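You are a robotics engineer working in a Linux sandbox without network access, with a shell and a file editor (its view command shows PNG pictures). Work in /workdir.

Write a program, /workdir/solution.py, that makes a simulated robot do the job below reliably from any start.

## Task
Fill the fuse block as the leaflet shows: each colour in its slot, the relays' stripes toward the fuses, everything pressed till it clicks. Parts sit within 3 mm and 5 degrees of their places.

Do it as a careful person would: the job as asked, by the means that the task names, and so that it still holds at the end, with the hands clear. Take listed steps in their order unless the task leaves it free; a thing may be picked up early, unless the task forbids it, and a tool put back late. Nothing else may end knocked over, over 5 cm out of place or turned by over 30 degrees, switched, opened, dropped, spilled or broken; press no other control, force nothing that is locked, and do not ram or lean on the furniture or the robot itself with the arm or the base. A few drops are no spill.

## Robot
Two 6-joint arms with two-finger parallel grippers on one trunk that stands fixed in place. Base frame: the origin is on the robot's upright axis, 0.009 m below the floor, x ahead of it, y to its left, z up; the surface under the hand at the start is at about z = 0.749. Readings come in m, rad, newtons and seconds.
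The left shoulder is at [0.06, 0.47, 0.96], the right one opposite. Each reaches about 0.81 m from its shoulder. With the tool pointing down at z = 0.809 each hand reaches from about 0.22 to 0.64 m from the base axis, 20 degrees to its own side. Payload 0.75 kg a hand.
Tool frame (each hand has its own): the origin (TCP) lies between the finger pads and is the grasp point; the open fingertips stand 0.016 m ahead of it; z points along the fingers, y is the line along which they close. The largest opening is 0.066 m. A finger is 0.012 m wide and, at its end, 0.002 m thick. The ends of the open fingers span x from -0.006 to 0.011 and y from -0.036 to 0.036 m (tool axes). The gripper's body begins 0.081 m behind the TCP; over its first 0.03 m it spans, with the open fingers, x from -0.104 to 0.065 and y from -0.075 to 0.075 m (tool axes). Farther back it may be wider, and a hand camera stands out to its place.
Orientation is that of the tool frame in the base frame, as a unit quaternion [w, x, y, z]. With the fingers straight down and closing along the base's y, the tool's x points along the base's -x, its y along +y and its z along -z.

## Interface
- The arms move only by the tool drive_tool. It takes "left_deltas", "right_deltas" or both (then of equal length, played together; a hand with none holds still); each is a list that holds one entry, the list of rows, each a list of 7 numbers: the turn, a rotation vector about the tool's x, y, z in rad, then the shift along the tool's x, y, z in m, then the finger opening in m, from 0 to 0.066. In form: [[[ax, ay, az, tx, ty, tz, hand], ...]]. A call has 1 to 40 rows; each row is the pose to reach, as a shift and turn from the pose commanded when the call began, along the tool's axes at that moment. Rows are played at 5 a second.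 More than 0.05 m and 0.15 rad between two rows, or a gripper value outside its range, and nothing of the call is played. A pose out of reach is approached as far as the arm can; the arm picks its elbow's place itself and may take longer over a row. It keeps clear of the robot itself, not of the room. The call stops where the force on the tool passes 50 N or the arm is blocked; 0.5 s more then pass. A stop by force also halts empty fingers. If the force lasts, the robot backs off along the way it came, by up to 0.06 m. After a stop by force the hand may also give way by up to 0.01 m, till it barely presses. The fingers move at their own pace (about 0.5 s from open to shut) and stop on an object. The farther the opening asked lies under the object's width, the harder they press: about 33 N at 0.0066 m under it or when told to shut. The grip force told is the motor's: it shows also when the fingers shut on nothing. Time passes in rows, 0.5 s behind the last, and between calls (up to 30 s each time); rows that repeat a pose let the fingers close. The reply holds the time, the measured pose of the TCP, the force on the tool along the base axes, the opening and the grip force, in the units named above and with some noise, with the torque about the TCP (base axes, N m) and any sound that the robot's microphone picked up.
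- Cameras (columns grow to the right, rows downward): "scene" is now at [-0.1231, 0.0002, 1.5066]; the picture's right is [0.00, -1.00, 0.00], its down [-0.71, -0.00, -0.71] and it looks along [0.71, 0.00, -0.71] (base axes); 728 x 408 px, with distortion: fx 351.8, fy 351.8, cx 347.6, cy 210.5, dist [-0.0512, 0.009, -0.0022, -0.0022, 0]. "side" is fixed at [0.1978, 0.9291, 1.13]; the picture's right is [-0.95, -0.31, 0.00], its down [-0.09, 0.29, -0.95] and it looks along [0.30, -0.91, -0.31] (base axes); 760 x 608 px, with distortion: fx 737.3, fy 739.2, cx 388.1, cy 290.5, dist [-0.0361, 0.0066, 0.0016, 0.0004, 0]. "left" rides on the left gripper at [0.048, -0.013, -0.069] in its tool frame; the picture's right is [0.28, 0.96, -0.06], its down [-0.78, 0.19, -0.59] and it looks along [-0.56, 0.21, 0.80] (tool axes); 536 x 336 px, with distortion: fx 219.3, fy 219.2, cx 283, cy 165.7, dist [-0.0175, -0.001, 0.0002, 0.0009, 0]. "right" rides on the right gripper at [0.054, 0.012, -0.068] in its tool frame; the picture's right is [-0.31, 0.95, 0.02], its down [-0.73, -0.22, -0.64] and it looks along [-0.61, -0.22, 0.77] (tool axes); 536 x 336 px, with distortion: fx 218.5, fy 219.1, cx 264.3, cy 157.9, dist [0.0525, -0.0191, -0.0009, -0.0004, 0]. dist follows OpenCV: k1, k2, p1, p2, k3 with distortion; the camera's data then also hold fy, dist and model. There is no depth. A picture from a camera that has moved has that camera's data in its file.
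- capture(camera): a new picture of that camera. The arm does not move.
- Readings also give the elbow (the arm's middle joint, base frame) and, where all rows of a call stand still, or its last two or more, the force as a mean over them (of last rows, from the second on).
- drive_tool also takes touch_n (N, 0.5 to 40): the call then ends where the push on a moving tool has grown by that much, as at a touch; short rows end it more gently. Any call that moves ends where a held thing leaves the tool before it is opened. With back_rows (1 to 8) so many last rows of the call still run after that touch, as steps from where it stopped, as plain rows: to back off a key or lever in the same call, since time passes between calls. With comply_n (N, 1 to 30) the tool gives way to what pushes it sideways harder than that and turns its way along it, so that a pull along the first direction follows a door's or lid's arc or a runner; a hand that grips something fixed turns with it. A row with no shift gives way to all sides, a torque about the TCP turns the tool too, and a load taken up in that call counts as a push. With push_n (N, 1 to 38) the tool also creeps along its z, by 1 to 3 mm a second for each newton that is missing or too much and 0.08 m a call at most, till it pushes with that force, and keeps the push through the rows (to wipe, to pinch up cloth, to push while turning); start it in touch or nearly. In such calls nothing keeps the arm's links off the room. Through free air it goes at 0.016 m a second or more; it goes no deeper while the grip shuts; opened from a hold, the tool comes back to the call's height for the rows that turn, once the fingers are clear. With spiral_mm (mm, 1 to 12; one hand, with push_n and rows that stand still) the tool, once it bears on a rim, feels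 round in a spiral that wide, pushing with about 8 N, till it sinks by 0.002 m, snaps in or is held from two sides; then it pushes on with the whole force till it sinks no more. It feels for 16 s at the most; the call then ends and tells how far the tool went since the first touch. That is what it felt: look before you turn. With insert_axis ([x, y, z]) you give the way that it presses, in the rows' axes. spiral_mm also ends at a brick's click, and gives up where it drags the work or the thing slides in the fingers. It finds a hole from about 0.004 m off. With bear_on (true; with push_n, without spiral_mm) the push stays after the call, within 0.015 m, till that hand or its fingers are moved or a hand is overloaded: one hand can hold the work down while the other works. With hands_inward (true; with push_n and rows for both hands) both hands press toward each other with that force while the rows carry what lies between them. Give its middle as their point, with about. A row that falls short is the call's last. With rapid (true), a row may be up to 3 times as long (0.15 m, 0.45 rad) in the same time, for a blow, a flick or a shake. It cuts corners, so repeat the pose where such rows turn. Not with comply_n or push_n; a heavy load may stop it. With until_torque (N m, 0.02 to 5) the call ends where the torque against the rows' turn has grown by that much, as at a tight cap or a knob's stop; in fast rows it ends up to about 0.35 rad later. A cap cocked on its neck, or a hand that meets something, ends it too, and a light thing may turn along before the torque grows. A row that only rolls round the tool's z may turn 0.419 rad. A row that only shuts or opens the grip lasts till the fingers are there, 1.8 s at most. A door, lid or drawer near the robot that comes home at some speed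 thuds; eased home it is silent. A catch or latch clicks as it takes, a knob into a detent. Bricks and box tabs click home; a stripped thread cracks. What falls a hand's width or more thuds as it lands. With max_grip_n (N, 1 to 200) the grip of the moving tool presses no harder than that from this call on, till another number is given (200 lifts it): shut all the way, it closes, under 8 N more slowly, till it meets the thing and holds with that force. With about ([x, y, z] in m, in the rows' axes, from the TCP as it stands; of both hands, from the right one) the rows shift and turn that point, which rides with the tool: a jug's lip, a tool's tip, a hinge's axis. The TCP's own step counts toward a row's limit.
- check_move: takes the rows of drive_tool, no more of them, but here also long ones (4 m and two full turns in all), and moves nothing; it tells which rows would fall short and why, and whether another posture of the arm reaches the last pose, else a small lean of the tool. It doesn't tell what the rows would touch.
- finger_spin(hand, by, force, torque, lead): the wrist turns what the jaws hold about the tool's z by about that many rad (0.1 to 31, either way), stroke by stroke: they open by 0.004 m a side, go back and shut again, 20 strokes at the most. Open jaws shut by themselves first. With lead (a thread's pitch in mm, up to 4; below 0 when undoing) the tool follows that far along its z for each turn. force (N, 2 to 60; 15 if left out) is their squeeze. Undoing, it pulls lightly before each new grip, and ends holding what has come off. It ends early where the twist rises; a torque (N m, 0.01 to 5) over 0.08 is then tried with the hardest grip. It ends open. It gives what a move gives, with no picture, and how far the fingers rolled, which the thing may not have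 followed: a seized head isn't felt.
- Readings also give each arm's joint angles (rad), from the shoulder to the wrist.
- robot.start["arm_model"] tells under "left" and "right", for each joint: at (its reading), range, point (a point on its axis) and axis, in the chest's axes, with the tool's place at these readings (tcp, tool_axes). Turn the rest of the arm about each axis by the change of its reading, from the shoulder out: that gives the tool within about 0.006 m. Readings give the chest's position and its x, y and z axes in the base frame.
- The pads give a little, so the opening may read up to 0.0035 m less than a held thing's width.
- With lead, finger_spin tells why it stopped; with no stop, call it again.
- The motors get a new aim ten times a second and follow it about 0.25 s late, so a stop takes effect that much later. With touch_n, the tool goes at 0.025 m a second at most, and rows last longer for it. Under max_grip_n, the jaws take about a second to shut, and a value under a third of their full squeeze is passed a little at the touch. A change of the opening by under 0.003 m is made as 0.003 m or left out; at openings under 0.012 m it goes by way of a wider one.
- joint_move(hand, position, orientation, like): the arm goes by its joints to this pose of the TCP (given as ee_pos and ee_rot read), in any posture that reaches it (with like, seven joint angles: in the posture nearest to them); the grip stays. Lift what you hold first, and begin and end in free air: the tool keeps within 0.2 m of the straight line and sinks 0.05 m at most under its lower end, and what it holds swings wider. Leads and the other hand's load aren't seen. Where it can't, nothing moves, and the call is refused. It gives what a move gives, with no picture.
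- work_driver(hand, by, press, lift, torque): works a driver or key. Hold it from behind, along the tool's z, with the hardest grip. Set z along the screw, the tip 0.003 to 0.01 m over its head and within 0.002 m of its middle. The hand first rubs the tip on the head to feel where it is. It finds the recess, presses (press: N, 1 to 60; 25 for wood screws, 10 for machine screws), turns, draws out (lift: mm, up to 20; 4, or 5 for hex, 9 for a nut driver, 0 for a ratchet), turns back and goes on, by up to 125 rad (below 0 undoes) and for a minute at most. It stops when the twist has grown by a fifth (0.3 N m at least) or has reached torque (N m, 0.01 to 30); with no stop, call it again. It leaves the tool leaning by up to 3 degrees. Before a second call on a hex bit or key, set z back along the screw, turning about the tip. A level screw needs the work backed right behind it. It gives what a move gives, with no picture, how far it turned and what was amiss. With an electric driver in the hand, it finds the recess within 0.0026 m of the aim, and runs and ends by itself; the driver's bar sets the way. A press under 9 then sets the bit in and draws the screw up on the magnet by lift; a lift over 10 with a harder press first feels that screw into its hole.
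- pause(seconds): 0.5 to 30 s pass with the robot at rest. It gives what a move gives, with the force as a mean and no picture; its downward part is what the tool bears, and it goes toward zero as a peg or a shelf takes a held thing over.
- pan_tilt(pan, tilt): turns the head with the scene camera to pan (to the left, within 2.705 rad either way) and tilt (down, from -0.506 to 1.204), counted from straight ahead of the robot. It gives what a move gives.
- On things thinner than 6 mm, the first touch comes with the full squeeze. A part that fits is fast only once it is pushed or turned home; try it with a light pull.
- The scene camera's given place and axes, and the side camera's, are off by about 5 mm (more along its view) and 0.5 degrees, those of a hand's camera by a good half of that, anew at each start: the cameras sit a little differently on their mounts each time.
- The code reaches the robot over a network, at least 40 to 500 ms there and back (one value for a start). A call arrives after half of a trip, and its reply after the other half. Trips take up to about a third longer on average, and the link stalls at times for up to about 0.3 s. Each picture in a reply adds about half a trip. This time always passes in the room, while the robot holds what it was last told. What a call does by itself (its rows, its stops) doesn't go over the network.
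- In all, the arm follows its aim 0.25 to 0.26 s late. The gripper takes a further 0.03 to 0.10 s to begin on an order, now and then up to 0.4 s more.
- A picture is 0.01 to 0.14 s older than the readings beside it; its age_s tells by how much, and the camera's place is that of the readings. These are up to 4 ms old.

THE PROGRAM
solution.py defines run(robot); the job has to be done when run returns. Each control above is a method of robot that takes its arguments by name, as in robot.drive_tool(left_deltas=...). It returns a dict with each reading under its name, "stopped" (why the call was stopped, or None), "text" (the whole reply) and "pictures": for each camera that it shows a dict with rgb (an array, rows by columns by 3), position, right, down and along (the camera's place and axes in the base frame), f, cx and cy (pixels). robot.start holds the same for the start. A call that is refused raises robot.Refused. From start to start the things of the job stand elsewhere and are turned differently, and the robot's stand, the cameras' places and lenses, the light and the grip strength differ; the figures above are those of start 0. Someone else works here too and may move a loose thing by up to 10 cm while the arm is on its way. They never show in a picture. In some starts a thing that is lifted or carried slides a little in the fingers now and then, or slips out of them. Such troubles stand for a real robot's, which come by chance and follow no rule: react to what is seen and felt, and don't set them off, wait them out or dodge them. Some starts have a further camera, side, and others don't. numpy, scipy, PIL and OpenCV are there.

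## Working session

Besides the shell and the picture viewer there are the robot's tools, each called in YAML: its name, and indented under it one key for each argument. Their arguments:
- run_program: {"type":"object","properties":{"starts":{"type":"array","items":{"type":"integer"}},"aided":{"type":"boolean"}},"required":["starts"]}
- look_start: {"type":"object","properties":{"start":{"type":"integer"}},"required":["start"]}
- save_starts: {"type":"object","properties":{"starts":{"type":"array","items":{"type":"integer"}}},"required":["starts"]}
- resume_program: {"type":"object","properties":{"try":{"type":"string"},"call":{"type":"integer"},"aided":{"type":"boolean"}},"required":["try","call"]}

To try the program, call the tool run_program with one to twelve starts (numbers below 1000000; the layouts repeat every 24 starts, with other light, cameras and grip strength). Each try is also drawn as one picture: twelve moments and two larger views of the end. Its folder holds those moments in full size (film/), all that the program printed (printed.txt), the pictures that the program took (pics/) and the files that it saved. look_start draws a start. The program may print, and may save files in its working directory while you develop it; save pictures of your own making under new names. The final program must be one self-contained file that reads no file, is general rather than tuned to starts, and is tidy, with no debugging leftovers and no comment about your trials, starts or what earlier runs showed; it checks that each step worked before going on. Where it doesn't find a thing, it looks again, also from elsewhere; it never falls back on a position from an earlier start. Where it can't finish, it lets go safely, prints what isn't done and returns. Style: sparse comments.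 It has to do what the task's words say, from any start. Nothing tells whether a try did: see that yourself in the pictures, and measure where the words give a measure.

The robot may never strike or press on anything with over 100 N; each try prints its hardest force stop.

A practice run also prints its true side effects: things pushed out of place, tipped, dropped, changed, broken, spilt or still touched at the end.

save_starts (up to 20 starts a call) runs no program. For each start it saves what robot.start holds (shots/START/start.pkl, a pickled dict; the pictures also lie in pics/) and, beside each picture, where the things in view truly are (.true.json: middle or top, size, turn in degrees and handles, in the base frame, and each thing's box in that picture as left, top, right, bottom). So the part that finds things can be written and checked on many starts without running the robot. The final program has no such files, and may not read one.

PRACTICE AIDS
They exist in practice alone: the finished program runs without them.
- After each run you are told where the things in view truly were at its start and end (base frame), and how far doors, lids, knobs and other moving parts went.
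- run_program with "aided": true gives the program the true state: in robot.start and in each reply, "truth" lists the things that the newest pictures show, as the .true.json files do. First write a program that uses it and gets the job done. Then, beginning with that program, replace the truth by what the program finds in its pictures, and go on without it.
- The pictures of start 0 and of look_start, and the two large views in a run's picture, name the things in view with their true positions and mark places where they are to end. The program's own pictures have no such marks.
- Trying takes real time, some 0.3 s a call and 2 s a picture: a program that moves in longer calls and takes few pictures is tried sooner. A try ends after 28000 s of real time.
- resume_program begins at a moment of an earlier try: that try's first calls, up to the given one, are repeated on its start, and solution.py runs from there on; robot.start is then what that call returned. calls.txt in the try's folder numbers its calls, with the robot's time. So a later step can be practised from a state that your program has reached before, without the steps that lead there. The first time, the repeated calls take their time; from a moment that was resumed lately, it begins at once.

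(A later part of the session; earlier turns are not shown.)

```bash
cd /workdir && cat src/40_rig.py
```

```text
# ---------------------------------------------------------------- the robot in its room

LEAFLET = Shape([slab(210, 148.5, (-2, 0)), slab((73, 196), (-115, -57), (0.4, 0.5))], 0.012)
LEAFLET_PANEL = LEAFLET.solids[1].mean(0)
LEAFLET_SLOPE, LEAFLET_HEIGHT = 60 * DEG, 0.136
EASEL = Shape([slab(212, 152, (-12, 2)), slab(150, 150, (-120, 0))], 0.1)
PANELS = {(-135, 36): 1, (0, 36): 0.5, (135, 36): 0.5, (-135, -92): 0.5, (0, -84): 1, (135, -86): 1}
SUPPORT_GIVE, STANDING = 0.0025, [0.01, 0.01, 0.001, 1e-4, 1e-4, 0.1]
TOOL_TURNS = np.concatenate([tool_turn(*(grid(np.arange(0, 360, 15), np.arange(0, 81, 10)) * DEG).T, on_top)
                             for on_top in (True, False)])


def unmoved(A, B):
    return norm(A[:2, 3] - B[:2, 3]) < 0.012 and abs(A[:3, 0] @ B[:3, 0]) > np.cos(4 * DEG)


class Rig:
    """The arms, the cameras and what stands around them, with one filter over all their errors."""

    def __init__(self, robot):
        self.robot = robot
        self.arms = [Arm(robot, "left"), Arm(robot, "right")]
        self.arms[1].partner, self.arms[0].partner = self.arms
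        n = len(ARM_SPREAD)
        # The block's place and turn, then the errors of the scene camera and of each arm.
        self.state = np.zeros(10 + 2 * n)
        self.share = {arm: slice(10 + i * n, 10 + (i + 1) * n) for i, arm in enumerate(self.arms)}
        for arm in self.arms:
            arm.error = self.state[self.share[arm]]
        self.forget()

    def forget(self):
        self.state[:], self.state[2] = 0, 0.74 + BLOCK_HEIGHT
        self.doubt = np.diag(np.r_[0, 0, 0.015, 0, [0.005, 0.005, 0.01] + [0.01] * 3, ARM_SPREAD, ARM_SPREAD] ** 2)
        self.leaflet, self.trays, self.parts, self.seated = None, [], [], {}
        self.greys = collections.defaultdict(list)

    @property
    def table(self):
        return self.state[2] - BLOCK_HEIGHT

    def block(self, state=None):
        state = self.state if state is None else state
        return pose(rot_z(state[3]), state[:3])

    def camera(self, view, state=None):
        state = self.state if state is None else state
        if view.arm is None:
            return view.given @ nudge(state[4:10])
        error = state[self.share[view.arm]]
        return view.arm.tool(view.q, error) @ view.arm.eye(error)

    def snap(self, arm=None):
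        name = arm.name if arm else "scene"
        reply = self.robot.capture(camera=name)
        view = View(reply["pictures"][name])
        if arm:
            arm.listen(reply)
            arm.q = arm.joints(view.given @ inv(arm.mount))
        view.arm, view.q = arm, arm and arm.q
        view.T, view.grey = self.camera(view), np.median(self.greys[arm] or [view.grey], 0)
        if arm:
            for side, i in itertools.product((1, -1), range(len(FINGER) - 1)):
                view.cover(view.hidden, (finger_points(FINGER[i:i + 2, 0]) + [0, arm.width / 2, 0]) * [1, side, 1], arm.eye())
            view.hidden = cv2.dilate(view.hidden, np.ones((5, 5), np.uint8))
        return view

    def learn(self, misses, noise, gate=np.inf):
        """A Kalman step on misses(state), which should be zero; False if they are too unlikely."""
        state = self.state.copy()
        for _ in range(2):
            r, H = jacobian(lambda x: misses(state + x), len(state))
            r = r + H @ (self.state - state)
            spread = H @ self.doubt @ H.T + noise
            gain = np.linalg.solve(spread, H @ self.doubt).T
            state = self.state - gain @ r
        self.surprise = r @ np.linalg.solve(spread, r)
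        if self.surprise > gate:
            return False
        self.state[:] = state
        self.doubt -= gain @ H @ self.doubt
        self.doubt = (self.doubt + self.doubt.T) / 2
        return True

    def unsettle_block(self, by):
        self.doubt[[0, 1, 3], [0, 1, 3]] += np.array([by, by, 6 * by]) ** 2

    def see_block(self, view, held=(), guesses=()):
        """Measures the block's print in a view, where it is thought to be or at the guesses; returns the patches found."""
        seated = [apply(T, kind.shape.solids[0]) for kind, T in self.seated.values()]
        blocks, reaches = [self.block()] * 2 + list(guesses), [(5, 3)] + [(20, 5, 3) if view.arm else (4, 3)] * (1 + len(guesses))
        bodies = [seated + [apply(inv(block), body) for body in held] for block in blocks]
        tracks = [track_block(view, inv(block) @ view.T, *rest) for block, *rest in zip(blocks, bodies, reaches)]
        (T, noise, count), block = max(zip(tracks, blocks), key=lambda track: track[0][2])
        self.unsettle_block(0.0002)
        if count:
            count *= self.learn_block(view, T, noise, block if count >= 7 and (len(guesses) or held) else None)
        elif not len(guesses):
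            points, pixels, _ = match_print(view, inv(block) @ view.T, bodies[0], 5)
            if len(points) > 1:
                count = len(points) * self.learn(
                    lambda state: (view.project(apply(self.block(state), points), self.camera(view, state)) - pixels).ravel(),
                    0.4 * np.eye(pixels.size), 3 * pixels.size)
        view.T = self.camera(view)
        if count > (12 if view.arm else 6) and not self.seated and not held:
            pixels = view.project(apply(self.block(), BARE_TOP))
            self.greys[view.arm].append(np.median(sample(view.rgb, pixels)[view.shows(pixels)], 0))
        return count

    def learn_block(self, view, T, noise, elsewhere):
        """Takes in a camera's pose in the block's frame; the block may have moved only if a new place is given."""
        def misses(state):
            return gap(self.block(state) @ T, self.camera(view, state))

        noise = noise + np.diag([0.0003] * 3 + [0.0015] * 3) ** 2
        if self.learn(misses, noise, 35):
            return True
        if elsewhere is None:
            return False
        before = self.state.copy(), self.doubt.copy()
        self.state[[0, 1, 3]] = *elsewhere[:2, 3], heading(elsewhere[:3, 0])
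        self.unsettle_block(0.03)
        if self.learn(misses, noise, 60):
            return True
        self.state[:], self.doubt = before
        return False

    def scan_block(self, view):
        """Like see_block, for a block that may be some centimetres off, or the other way round while it is empty."""
        around = pose(HALF_TURNS[:1 if self.trays else 2, None], grid((-0.03, 0, 0.03), (-0.03, 0, 0.03), [0]))
        return self.see_block(view, guesses=self.block() @ around.reshape(-1, 4, 4))

    def search_block(self, view, centre, reach, turns):
        """Finds the block in an overview by its outline and its dull top."""
        tiles = grid(*[np.arange(-reach, reach + MM, 0.06)] * 2, turns)
        poses = pose(rot_z(tiles[:, 2]), np.insert(tiles[:, :2] + centre, 2, self.state[2], 1))
        shifts = grid(np.arange(-30, 30, 5), np.arange(-30, 30, 5), [0]) * MM
        scores = np.concatenate([rate(BLOCK, [view], chunk, shifts) for chunk in np.array_split(poses, len(poses) // 50)])
        fits = []
        for T in shifted(poses, shifts[scores.argmax(1)])[np.argsort(-scores.max(1))[:30]]:
            T, share = refine(BLOCK, [view], T, STANDING)
            _, a, b = sample(view.lab, view.project(apply(T, grid(range(-135, 136, 10), range(-60, 61, 10), [0]) * MM))).T
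            free = in_sight(apply(T, SEATS) * 2 - view.T[:3, 3], view.T[:3, 3], LEAFLET.boxes(self.leaflet)).mean()
            fits.append((share * free * ramp(np.mean(np.hypot(a, b) < 12), -0.5, 1) + 0.06 * unmoved(T, self.block()), T))
        share, T = max(fits, key=lambda fit: fit[0])
        note("outline", round(share, 2), mm(gap(self.block(), T)))
        if share > 0.3 and not unmoved(T, self.block()):
            self.state[[0, 1, 3]] = *T[:2, 3], heading(T[:3, 0])
            self.unsettle_block(0.02)
        return share > 0.3

    def search_leaflet(self, view):
        """Finds the leaflet by its six panels, then by its outline."""
        points = grid(np.arange(-204, 205, 12), np.arange(-140, 141, 14), [0]) * MM
        pattern = -sum(shade * (abs(points[:, :2] / MM - centre) < [57, 29]).all(1) for centre, shade in PANELS.items())
        pattern = unit(pattern - pattern.mean())
        light = cv2.GaussianBlur(view.lab[..., 0], (0, 0), 2)
        tries = grid(np.arange(0.55, 0.95, 0.025), np.arange(-0.45, 0.46, 0.025), np.arange(-140, -39, 10) * DEG)
        for size in (1, 0.4, 0):
            poses = pose(rot_z(tries[:, 2]) @ rot_x(LEAFLET_SLOPE), np.insert(tries[:, :2], 2, self.table + LEAFLET_HEIGHT, 1))
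            seen = sample(light, view.project(apply(poses, points)))
            score = unit(seen - seen.mean(1, keepdims=True)) @ pattern
            tries = tries[score.argmax()] + grid(*[range(-3, 4)] * 3) * [0.008, 0.008, 0.05] * size
        note("leaflet", score.max())
        if score.max() > 0.55:
            self.leaflet = refine(LEAFLET, [view], poses[score.argmax()], [0.02, 0.02, 0.004, 0.01, 0.02, 0.1])[0]
        return self.leaflet is not None

    def fit_standing(self, shape, T, views, turns):
        """Fits a big thing that stands on the table near T to the views that show most of it."""
        points = apply(T, shape.points)
        views = sorted(views, key=lambda view: -np.mean(view.shows(view.project(points)) & (view.depth(points) > 0.03)))[:4]
        poses = pose(rot_z(turns * DEG) @ T[:3, :3], T[:3, 3])
        shifts = grid(np.arange(-30, 31, 3), np.arange(-30, 31, 3), [0]) * MM
        i, j = divmod(np.concatenate([rate(shape, views, U[None], shifts) for U in poses]).argmax(), len(shifts))
        return refine(shape, views, shifted(poses[i], shifts[j]), STANDING, boxes=BLOCK.boxes(self.block()))

    def fit_leaflet(self, views):
        T = pose(rot_z(heading(self.leaflet[:3, 0])) @ rot_x(LEAFLET_SLOPE), [*self.leaflet[:2, 3], self.table + LEAFLET_HEIGHT])
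        self.leaflet, share = self.fit_standing(LEAFLET, T, views, np.arange(-8, 9))
        note("leaflet", round(share, 2), mm(gap(T, self.leaflet)))

    def fixtures(self, give=0.0):
        """Boxes round everything but the loose parts."""
        boxes = [(pose(p=[0, 0, 0.78]), np.array([0.2, 0.62, 0.06])), (pose(p=[1.04, 0, 0.9]), np.array([0.2, 1, 0.15]))]
        boxes += BLOCK.boxes(self.block())
        for shape, T in self.trays:
            boxes += shape.boxes(shifted(T, -UP * give))[:1] + shape.boxes(T)[1:]
        for kind, T in self.seated.values():
            boxes += kind.shape.boxes(self.block() @ T)[:1]
        boxes.append((self.block() @ pose(p=SEATS[-1]), np.array([0.003, 0.003, STUD_HEIGHT])))
        if self.leaflet is not None:
            boxes += EASEL.boxes(self.leaflet)
        return boxes

    def obstacles(self, but=None):
        boxes = self.fixtures(SUPPORT_GIVE) + [box for part in self.parts if part is not but for box in part.kind.shape.boxes(part.T)]
        if but and but.kind is FUSE and but.share < 0.6:  # it shows only in part, so a tray may lie on it
            boxes += [(shifted(U, UP * 0.003), half + 0.007) for shape, T in self.trays for U, half in shape.boxes(T)
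                      if abs(apply(inv(T), but.T[:3, 3])).max() > 0.085]
        return boxes

    def clearance(self, balls, boxes, floor=None, enough=0.03):
        """The least distance of each set of balls from the boxes and the table."""
        centres, radii = balls
        shape = centres.shape[:-2]
        centres = centres.reshape((-1,) + centres.shape[-2:]).astype(np.float32)
        room = np.minimum((centres[..., 2] - radii).min(-1) - (self.table if floor is None else floor), enough)
        low, high = ([centres[..., i] + side * np.float32(radii + enough) for i in range(3)] for side in (-1, 1))
        for T, half in boxes:
            span = abs(T[:3, :3]) @ half
            near = np.ones(centres.shape[:2], bool)
            for i in range(3):
                near &= (low[i] < float(T[i, 3] + span[i])) & (high[i] > float(T[i, 3] - span[i]))
            row, ball = np.nonzero(near)
            out = abs((centres[row, ball] - T[:3, 3]) @ T[:3, :3]) - half
            np.minimum.at(room, row, norm(np.maximum(out, 0)) + np.minimum(out.max(-1), 0) - radii[ball])
        return room.reshape(shape)

    def go(self, arm, q):
        """Swings an arm to a posture, as high over things as it takes."""
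        boxes, ways = self.obstacles(), []
        held = apply(arm.hold.T, arm.hold.kind.shape.corners) if arm.hold else ()
        lifts = np.array([(0, 0, 0), (0, -0.12, 0.03), (0, -0.25, 0.1), (0, -0.45, 0.22), (0, -0.75, 0.45), (0, -1.1, 0.7)])
        for a, b in sorted(itertools.product(np.pad(lifts, ((0, 0), (0, 3))), repeat=2), key=lambda ab: -ab[0][1] - ab[1][1]):
            knots = np.array([arm.q, arm.q + a, q + b, q])
            path = np.concatenate([np.linspace(u, v, n) for u, v, n in zip(knots, knots[1:], (6, 40, 6))])
            balls = arm.body(path, max(arm.width, arm.grip), held)
            room = self.clearance(balls, boxes, self.table + 0.035)
            start, end = (room[i] + 0.15 * norm(balls[0] - balls[0][i]).max(-1) - 0.004 for i in (0, -1))
            ways.append(((room - np.minimum(0.025, np.minimum(start, end))).min(), knots))
            if ways[-1][0] >= 0:
                break
        if max(way[0] for way in ways) < -0.005:
            note("    tight way", mm(max(way[0] for way in ways)))
        arm.swing(max(ways, key=lambda way: way[0])[1][1:], 0.7 if arm.hold else 1)

    def use(self, arm):
        """Parks every arm but this one."""
        for other in self.arms:
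            if other is not arm and not other.parked:
                self.go(other, np.array([-0.35, -0.35, 1.85, 0, 1.3, other.q[5]]))
            other.parked = other is not arm

    def viewpoints(self, arm, target, distance, raised=0.15):
        """Postures whose camera sees a point, a little above the picture's middle, and the directions it is seen from."""
        eye = arm.eye()
        T = pose(TOOL_TURNS, target - TOOL_TURNS @ apply(eye, unit(np.array([0, -raised, 1])) * distance))
        q, places = arm.solve(T), apply(T, eye[:3, 3])
        good = (arm.slack(q) > 0.06) & in_sight(target + UP * 0.004, places, self.fixtures())
        good[good] = self.clearance(arm.body(q[good], OPEN), self.obstacles(), self.table + (0.01 if self.trays else 0.04)) > 0.012
        bent = good & (q[:, 2] > 0.65 + 3 * abs(arm.error[4]))  # a stretched arm's readings are the least true
        good = bent if bent.sum() >= 20 else good
        return q[good], unit(places[good] - target)

    def look(self, arm, q):
        self.use(arm)
        if not arm.hold:
            arm.grip = OPEN
        self.go(arm, q)
        return self.snap(arm)

    def look_at(self, arm, target, distance, side=UP):
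        """A view of a point from about this side, or None."""
        q, sight = self.viewpoints(arm, target, distance, 0.4)
        return self.look(arm, q[np.argmin(norm(sight - unit(side)) + 0.15 * abs(q - arm.q).max(1))]) if len(q) else None

    def nearest_arm(self, point):
        return min(self.arms, key=lambda arm: norm(point - arm.shoulder))

    def overview(self, pan=0.0):
        self.use(None)
        self.robot.pan_tilt(pan=pan, tilt=0.9)
        self.robot.pause(seconds=0.5)
        return self.snap()

    def locate_block(self):
        for pan in (0, 0.3, -0.3):
            view = self.overview(pan + np.random.uniform(-0.04, 0.04))
            if (self.search_leaflet(view) and self.search_block(view, AREA.mean(0), 0.24, np.arange(0, 180, 3) * DEG)
                    and self.see_block(view, guesses=self.block() @ pose(HALF_TURNS[1:]))):
                return
        raise Trouble("the block or the leaflet was not found")

    def calibrate(self, arm):
        """Learns an arm's errors from the block's print, seen in postures that differ widely."""
        done, good = [], 0
        for distance in (0.2, 0.17, 0.15, 0.17, 0.14, 0.19) * 2:
            q, sight = self.viewpoints(arm, self.state[:3] - [0, 0.04 * arm.side, 0], distance, 0.3)
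            if len(q) and good < 6:
                variety = norm((q[:, None] - done)[..., 3:] * [1, 1.5, 0.35]).min(1) if done else sight[:, 2]
                done.append(q[np.argmax(variety - 0.15 * abs(q - arm.q).max(1) - 10 * np.maximum(0, 0.75 - sight[:, 2]))])
                view = self.look(arm, done[-1])
                count = good > 1 and self.see_block(view) or self.scan_block(view)
                good += count > 5
                note("calibrate", arm.name, count, round(self.surprise, 1))
        if good < 3:
            raise Trouble(f"the {arm.name} hand's camera does not find the block")

    def relocate_block(self, arm):
        """Finds the block again, from above it and if need be from the head."""
        for distance in (0.2, 0.23, 0.18):
            view = self.look_at(arm, self.state[:3], distance)
            if view and self.scan_block(view):
                return
            self.search_block(self.overview(), self.state[:2], 0.12, self.state[3] + np.arange(-36, 37, 3) * DEG)
        raise Trouble("the block was lost from sight")
```

```bash
cd /workdir && cat src/20_arm.py src/50_trays.py
```

```text
# ---------------------------------------------------------------- the arms

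UPPER_ARM, FOREARM, HAND = np.hypot(0.3, 0.05955), 0.3, 0.1997
ELBOW_BEND = np.arctan2(0.05955, 0.3)
TOOL_AXES = np.array([[0, 0, 1.], [0, 1, 0], [-1, 0, 0]])
JOINTS = [0, 1, 3, 4, 5, 6]
TICK = 2 * np.pi / 4096
OPEN, REACH = 0.066, 0.815
# Spread of an arm's unknown errors: joint zeros, camera mount, base, elbow axis, wrist axis.
ARM_SPREAD = np.r_[[0.014] * 3, [0.04] * 3, [0.003] * 3, [0.005] * 3,
                   [0.0025] * 3, [0.003] * 2, [0.002] * 4]
STIFFNESS = np.array([150, 215, 236, 65, 70, 30])
PAD_MIDDLE = np.array([0, 0, 0.011])
SAG = np.array([0, 2.0, 2.0, 8, 7, 0]) * 1e-3
STICK = np.array([5, 4.9, 5.5, 4.5, 3.8, 5.5]) * 1e-3
STICK_PER_LOAD = np.array([0, 0.9, 0.9, 0, 0, 0]) * 1e-3
# A finger's sections: z, least and most x, inner and outer y.
FINGER = np.array([(16, -5, 6, 0, 1), (-23, -17, 19, 3, 21), (-45, -26, 27, 4, 28), (-81, -24, 24, 5, 28)]) * MM


def finger_points(depths, across=2):
    sections = np.array([np.interp(depths, FINGER[::-1, 0], column) for column in FINGER[::-1].T]).T
    return np.concatenate([grid(np.linspace(a, b, across), (c, d), [z]) for z, a, b, c, d in sections])


FINGER_BALLS = np.r_[np.insert(finger_points(np.arange(16, -9, -4) * MM, 3), 3, 0, 1),
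                     np.insert(finger_points(np.array([-15, -23, -33, -45, -60]) * MM, 4), 3, 0.002, 1)]
HAND_BALLS = np.r_[grid((-17, 8), np.linspace(-66, 66, 9), [-91], [15]), grid([-101], (-18, 0, 18), [-97], [5]),
                   grid([-109], (-18, 18), [-117], [5]), grid((-85, -50, -12), [0], [-118], [25]),
                   [(30, 0, -88, 12), (0, 0, -160, 40)]] * MM + [0, 0, 0, 0.004]


class Trouble(Exception):
    """A step did not work."""


class Arm:
    """Kinematics and motion; makes up for the joints' sag and friction."""

    def __init__(self, robot, name):
        self.robot, self.name = robot, name
        self.side = -1 if name == "left" else 1
        model = robot.start["arm_model"][name]
        self.shoulder = np.array(model["point"][1]) + robot.start["chest position"]
        self.low, self.high = np.array(model["range"])[JOINTS].T
        self.error = np.zeros(len(ARM_SPREAD))
        self.way, self.trim = np.zeros(6), np.zeros(6)
        self.grip, self.parked, self.hold = OPEN, False, None
        self.clicked, self.popped_at = False, None
        self.read(robot.start)
        self.aim, self.in_step = self.q, False
        self.mount = inv(self.nominal(self.q)) @ View(robot.start["pictures"][name]).given

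    def chain(self, q, error=np.zeros(len(ARM_SPREAD))):
        """The joints' points and axes, and the tool's pose."""
        s, o, q = self.side, self.shoulder + error[12:15], np.moveaxis(q + error[:6], -1, 0)
        base = rot([*error[15:17], 0]) @ rot_z(s * q[0])
        elbow = o + (base @ rot_y(q[1] + ELBOW_BEND))[..., 2] * UPPER_ARM * (1 + error[19])
        fore = base @ rot_y(q[1] + q[2] - np.pi / 2) @ rot_z(error[17])
        wrist = elbow + fore[..., 0] * FOREARM * (1 + error[20])
        rolled = fore @ rot_x(s * q[3]) @ rot_z(error[18])
        hand = rolled @ rot_y(q[4]) @ rot_x(s * q[5])
        axes = s * UP, base[..., 1], base[..., 1], s * fore[..., 0], rolled[..., 1], s * hand[..., 0]
        return (o, o, elbow, wrist, wrist, wrist), axes, pose(hand @ TOOL_AXES, wrist + hand[..., 0] * HAND)

    def nominal(self, q):
        return self.chain(q)[2]

    def tool(self, q=None, error=None):
        return self.chain(self.q if q is None else q, self.error if error is None else error)[2]

    def eye(self, error=None):
        """The camera's pose in the tool frame."""
        return self.mount @ nudge((self.error if error is None else error)[6:12])

    def rates(self, q, point=None):
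        """Speed of a point on the tool, and the tool's spin, for each joint."""
        points, axes, tool = map(np.array, self.chain(q))
        return np.r_[np.cross(axes, (tool[:3, 3] if point is None else point) - points).T, axes.T]

    def load(self, q):
        """Gravity's torque on the joints."""
        p, axes, tool = map(np.array, self.chain(q))
        torque = np.zeros(6)
        for mass, centre, n in ((1.156, p[1] + 0.68 * (p[2] - p[1]), 2), (1.42, p[2] + 0.6 * (p[3] - p[2]), 3),
                                (0.8, p[3] + 0.095 * tool[:3, 2] - 0.019 * tool[:3, 0], 6)):
            lever = centre - p[:n]
            torque[:n] += 9.81 * mass * (lever[:, 0] * axes[:n, 1] - lever[:, 1] * axes[:n, 0])
        return torque

    def joints(self, T):
        """The joint readings that go with a reading of the tool's pose."""
        w = T[..., :3, 3] - T[..., :3, 2] * HAND - self.shoulder
        a, b = UPPER_ARM, FOREARM
        d = np.clip(norm(w), 0.05, a + b - 1e-6)
        q1 = np.arctan2(norm(w[..., :2]), w[..., 2]) - np.arccos((a * a + d * d - b * b) / (2 * a * d)) - ELBOW_BEND
        q2 = np.pi - np.arccos((a * a + b * b - d * d) / (2 * a * b)) + ELBOW_BEND
        M = rot_y(np.pi / 2 - q1 - q2) @ rot_z(-heading(w)) @ T[..., :3, :3] @ TOOL_AXES.T
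        return np.stack([self.side * heading(w), q1, q2, self.side * np.arctan2(M[..., 1, 0], -M[..., 2, 0]),
                         np.arccos(np.clip(M[..., 0, 0], -1, 1)), self.side * np.arctan2(M[..., 0, 1], M[..., 0, 2])], -1)

    def slack(self, q):
        """How far a posture is from the joints' ends, a straight elbow and a straight wrist (rad)."""
        ends = np.minimum(q - self.low, self.high - q).min(-1)
        return np.minimum(ends, np.minimum((q[..., 2] - ELBOW_BEND - 0.1) / 4, (q[..., 4] - 0.1) / 2))

    def solve(self, T, rounds=2):
        """The joint readings at which the tool truly is at T; they have no slack if it can't get there."""
        aim = shifted(T, -self.error[12:15])
        for _ in range(rounds):
            aim = aim @ inv(self.tool(self.joints(aim) - self.error[:6])) @ T
        return self.joints(aim) - self.error[:6]

    def lean_to_reach(self, T):
        """Poses turned about the pads just so far that the wrist comes within reach, and by how much."""
        point = apply(T, PAD_MIDDLE)
        back, home = T[:, :3, 3] - T[:, :3, 2] * HAND - point, self.shoulder + self.error[12:15] - point
        axis, angle = unit(np.cross(back, home)), np.zeros(len(T))
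        for _ in range(5):
            wrist = back * np.cos(angle)[:, None] + np.cross(axis, back) * np.sin(angle)[:, None]
            bend = np.clip(np.arccos(unit(wrist - home)[:, 2]) - ELBOW_BEND - self.high[1] - self.error[1] + 0.025, 0.14, 1)
            reach = UPPER_ARM * np.cos(bend) + np.sqrt(FOREARM ** 2 - (UPPER_ARM * np.sin(bend)) ** 2)
            allowed = (norm(back) ** 2 + norm(home) ** 2 - reach ** 2) / (2 * norm(back) * norm(home))
            angle = np.maximum(0, np.arccos((unit(back) * unit(home)).sum(1)) - np.arccos(np.clip(allowed, -1, 1)))
        R = Rotation.from_rotvec(axis * angle[:, None]).as_matrix() @ T[:, :3, :3]
        return pose(R, point - R @ PAD_MIDDLE), angle

    def strength(self, q):
        """How hard it can push down before the shoulder's command meets the joint's end (N)."""
        return np.maximum(self.high[1] - q[..., 1], 0) * STIFFNESS[1] / norm((self.nominal(q)[..., :3, 3] - self.shoulder)[..., :2])

    def body(self, q, opening, held=()):
        """Balls that make up the hand, what it holds and the forearm: centres and radii."""
        points, _, tool = self.chain(q, self.error)
        lens = [[*apply(self.eye(), [0, 0, -0.008]), 0.02]]
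        balls = np.r_[FINGER_BALLS, FINGER_BALLS * [1, -1, 1, 1], HAND_BALLS, lens, np.pad(np.reshape(held, (-1, 3)), ((0, 0), (0, 1)))]
        sides = np.pad(np.repeat([0.5, -0.5], len(FINGER_BALLS)), (0, len(balls) - 2 * len(FINGER_BALLS)))
        hand = apply(tool, balls[:, :3]) + np.multiply.outer(opening, sides)[..., None] * tool[..., None, :3, 1]
        fore = points[3][..., None, :] + (points[2] - points[3])[..., None, :] * np.linspace(0, 0.75, 6)[:, None]
        return np.concatenate([hand, fore], -2), np.r_[balls[:, 3], [0.04] * 6]

    def read(self, reply):
        n = self.name
        q = np.array(reply[n + "_joint angles"])[JOINTS]
        J = self.rates(q)[:3]
        miss = reply[n + "_ee_pos"] - self.nominal(q)[:3, 3]
        self.q = q + J.T @ np.linalg.solve(J @ J.T + 0.05 * np.eye(3), miss)
        self.width = reply[n + "_gripper_width"]
        self.listen(reply)

    def listen(self, reply):
        """Notes a latch that takes, and where the hand is when one lets go."""
        self.clicked |= bool(re.search(r"heard:.*(snap|click)", reply["text"]))
        if re.search(r"heard:.*pop", reply["text"]):
            self.popped_at = self.body(self.q, self.width)

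    def command(self, q, way=0):
        """What to ask of the motors so that joints moving this way come to rest at q."""
        load = self.load(q)
        return q + self.trim - SAG * load + way * (STICK + STICK_PER_LOAD * abs(load))

    def restart(self, q):
        """A joint move, after which the commanded posture is known exactly."""
        q = np.clip(self.command(q), self.low + 0.002, self.high - 0.002)
        T = self.nominal(q)
        x, y, z, w = Rotation.from_matrix(T[:3, :3]).as_quat().tolist()
        try:
            self.read(self.robot.joint_move(hand=self.name, position=T[:3, 3].tolist(), orientation=[w, x, y, z],
                                            like=np.insert(q, 2, 0).tolist()))
        except self.robot.Refused:
            return
        self.aim, self.way, self.in_step = q, np.zeros(6), True

    def send(self, aims, **options):
        """Plays commanded postures; returns the reply."""
        aims = np.clip(aims, self.low + 0.002, self.high - 0.002)
        for i in range(0, len(aims), 40):
            start = self.nominal(self.aim)
            poses = [self.nominal(q) for q in aims[i:i + 40]]
            steps = np.array([gap(a, b) for a, b in zip([start] + poses, poses)])
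            if norm(steps[:, :3]).max() > 0.048 or norm(steps[:, 3:]).max() > 0.14:
                options["rapid"] = True
            rows = [np.roll(gap(start, T), 3).tolist() + [float(self.grip)] for T in poses]
            self.reply = self.robot.drive_tool(**{self.name + "_deltas": [rows]}, **options)
            self.read(self.reply)
            self.aim = aims[i:i + 40][-1]
            self.in_step &= "out of reach" not in self.reply["text"]
            if self.reply["stopped"] or "now the measured" in self.reply["text"]:
                for arm in (self, self.partner):
                    arm.aim, arm.in_step = arm.q, False
                break
        return self.reply

    def follow(self, path, push=0.0, **options):
        """Plays postures to be reached, with a downward push on top (N)."""
        aims, q = [], self.q
        for target in path:
            moved = abs(target - q) > 0.55 * TICK
            self.way = np.where(moved, np.sign(target - q), self.way * 0.6)
            q = np.where(moved, target, q)
            aims.append(self.command(target, self.way) - min(push, self.strength(target)) * self.rates(target)[2] / STIFFNESS)
        return self.send(aims, **options)

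    def posture(self, T):
        """The joint readings for a pose, leaning it into reach."""
        q = self.solve(self.lean_to_reach(T.reshape(-1, 4, 4))[0].reshape(T.shape))
        if self.slack(q).min() < 0:
            raise Trouble("out of reach")
        return q

    def line(self, T, step=0.012, **options):
        """Moves the tool straight to T."""
        start = self.tool()
        x = gap(start, T)
        n = int(np.ceil(max(norm(x[:3]), norm(x[3:]) * 0.15) / step * 1.5)) + 1
        path = self.posture(np.array([start @ nudge(x * np.sin(np.pi / 2 * (i + 1) / n)) for i in range(n)]))
        if abs(path[-1] - self.q).max() > 2:
            raise Trouble("the wrist would have to flip")
        return self.follow(path, **options)

    def settle(self, T, tolerance, tries, step=0.012, leeway=0.002):
        """Moves to T and takes out what the joints fall short by; the height may stay off by the leeway."""
        T = self.tool(self.posture(T))
        for _ in range(tries):
            self.line(T, step)
            miss = T[:3, 3] - self.tool()[:3, 3]
            note("    settle", mm(miss))
            miss[2] *= abs(miss[2]) > leeway
            if norm(miss) < tolerance:
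                break
            T = shifted(self.tool(), miss * [1, 1, 0.7])
            self.trim = self.trim + 0.3 * np.linalg.pinv(self.rates(self.q)[:3], 0.05) @ np.clip(miss, -0.003, 0.003)

    def bear_down(self, forces):
        """Pushes harder and harder, until something clicks or the arm can do no more."""
        for force in forces:
            if self.clicked or self.follow([self.q] * 2, force)["stopped"]:
                break
            note("  press", force, mm(self.hold.height() if self.hold else self.tool()[2, 3]), self.reply[self.name + "_contact_force"], round(self.strength(self.q)), self.clicked)
            if force > self.strength(self.q) + 5:
                break

    def rise(self, by):
        self.line(shifted(self.tool(), UP * by))

    def withdraw(self):
        """Lifts the open fingers off a part in stages; one that catches on it is eased aside."""
        goal = self.tool()[2, 3] + 0.036
        for _ in range(7):
            T = shifted(self.tool(), UP * 0.023)
            force = self.line(T)[self.name + "_contact_force"]
            note("    withdraw", mm(self.tool()[:3, 3] - T[:3, 3]), force, mm(self.width - self.grip))
            if self.tool()[2, 3] > goal:
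                return
            if self.tool()[2, 3] < T[2, 3] - 0.01:
                note("  CAUGHT")
                self.line(self.tool() @ pose(p=[0, 0.003 * np.sign(force @ T[:3, 1]), 0]))

    def relax(self):
        """Takes the push off."""
        self.way = np.zeros(6)
        self.follow([self.q])

    def swing(self, postures, pace=1.0):
        """Moves by the joints through these postures."""
        knots, self.trim = np.array([self.q] + list(postures)), np.zeros(6)
        cost = [max(abs(b - a).max() / 0.3, norm(self.rates(a)[3:] @ (b - a)) / 0.3, norm(self.rates(b)[3:] @ (b - a)) / 0.3,
                    norm(self.rates(a)[:3] @ (b - a)) / 0.07, norm(self.rates(b)[:3] @ (b - a)) / 0.07, 1e-6) / pace
                for a, b in zip(knots, knots[1:])]
        at = np.r_[0, np.cumsum(cost)]
        n = int(np.ceil(at[-1] + 2))
        speed = np.minimum(1, np.minimum(np.arange(1, n + 1) / 2, (np.arange(n, 0, -1) - 0.7) / 2.5))
        times = np.cumsum(speed) / speed.sum() * at[-1]
        reply = self.follow(np.array([np.interp(times, at, k) for k in knots.T]).T)
        if reply["stopped"]:
            raise Trouble(reply["stopped"])
        if not self.in_step or abs(self.q - knots[-1]).max() > 0.15:
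            self.restart(knots[-1])

    def jaws(self, opening, **options):
        self.grip = opening
        return self.send([self.aim], **options)


def tool_turn(direction, tilt, camera_on_top=True):
    """Fingers leaning from straight down toward a direction."""
    flip = np.diag([1., -1, -1]) if camera_on_top else np.diag([-1., 1, -1])
    return rot_z(direction) @ rot_y(-tilt) @ flip


# ---------------------------------------------------------------- the trays

PLATE = slab(85, 90, (0, 4))
TRAYS = [Shape([PLATE] + [slab(77, (y - 9.5, y + 9.5), (4, 22)) for y in (-66, -22, 22, 66)], 0.01),
         Shape([PLATE, slab(77, (41, 79), (4, 22)), slab(77, 19, (4, 22)), slab(3, (-63, -57), (4, 16))], 0.01)]
POCKETS = grid((-55, 0, 55), (0, 60), [35]) * MM


def find_trays(rig, overview, views=()):
    """The two blue trays: found by colour in an overview, then fitted to the edges in all views."""
    step = 0.002
    hue, saturation, _ = cv2.split(overview.hsv)
    plan, seen = ground_plan(overview, np.uint8((abs(hue - 218) < 25) & (saturation > 0.13)), rig.table + 0.004, step)
    blue = cv2.morphologyEx(plan * seen, cv2.MORPH_OPEN, np.ones((3, 3)))
    blue = cv2.morphologyEx(blue, cv2.MORPH_CLOSE, cv2.getStructuringElement(cv2.MORPH_ELLIPSE, (35, 35))).astype(np.float32)
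    trays = []
    for _ in TRAYS:
        score, pixel, turn = find_pattern(blue, np.ones((84, 84), np.float32), np.arange(0, 90, 5) * DEG)
        if score < 1500:
            break
        cv2.circle(blue, pixel, 75, 0, -1)
        centre = np.r_[AREA[0] + np.array(pixel) * step, rig.table]
        fits = [(shape, *rig.fit_standing(shape, pose(p=centre), [overview, *views], np.arange(0, 360, 2))) for shape in TRAYS]
        note("tray", score, np.round([f[2] for f in fits], 2), mm(max(fits, key=lambda fit: fit[2])[1][:3, 3] - centre))
        trays.append(max(fits, key=lambda fit: fit[2])[:2])
    return trays
```

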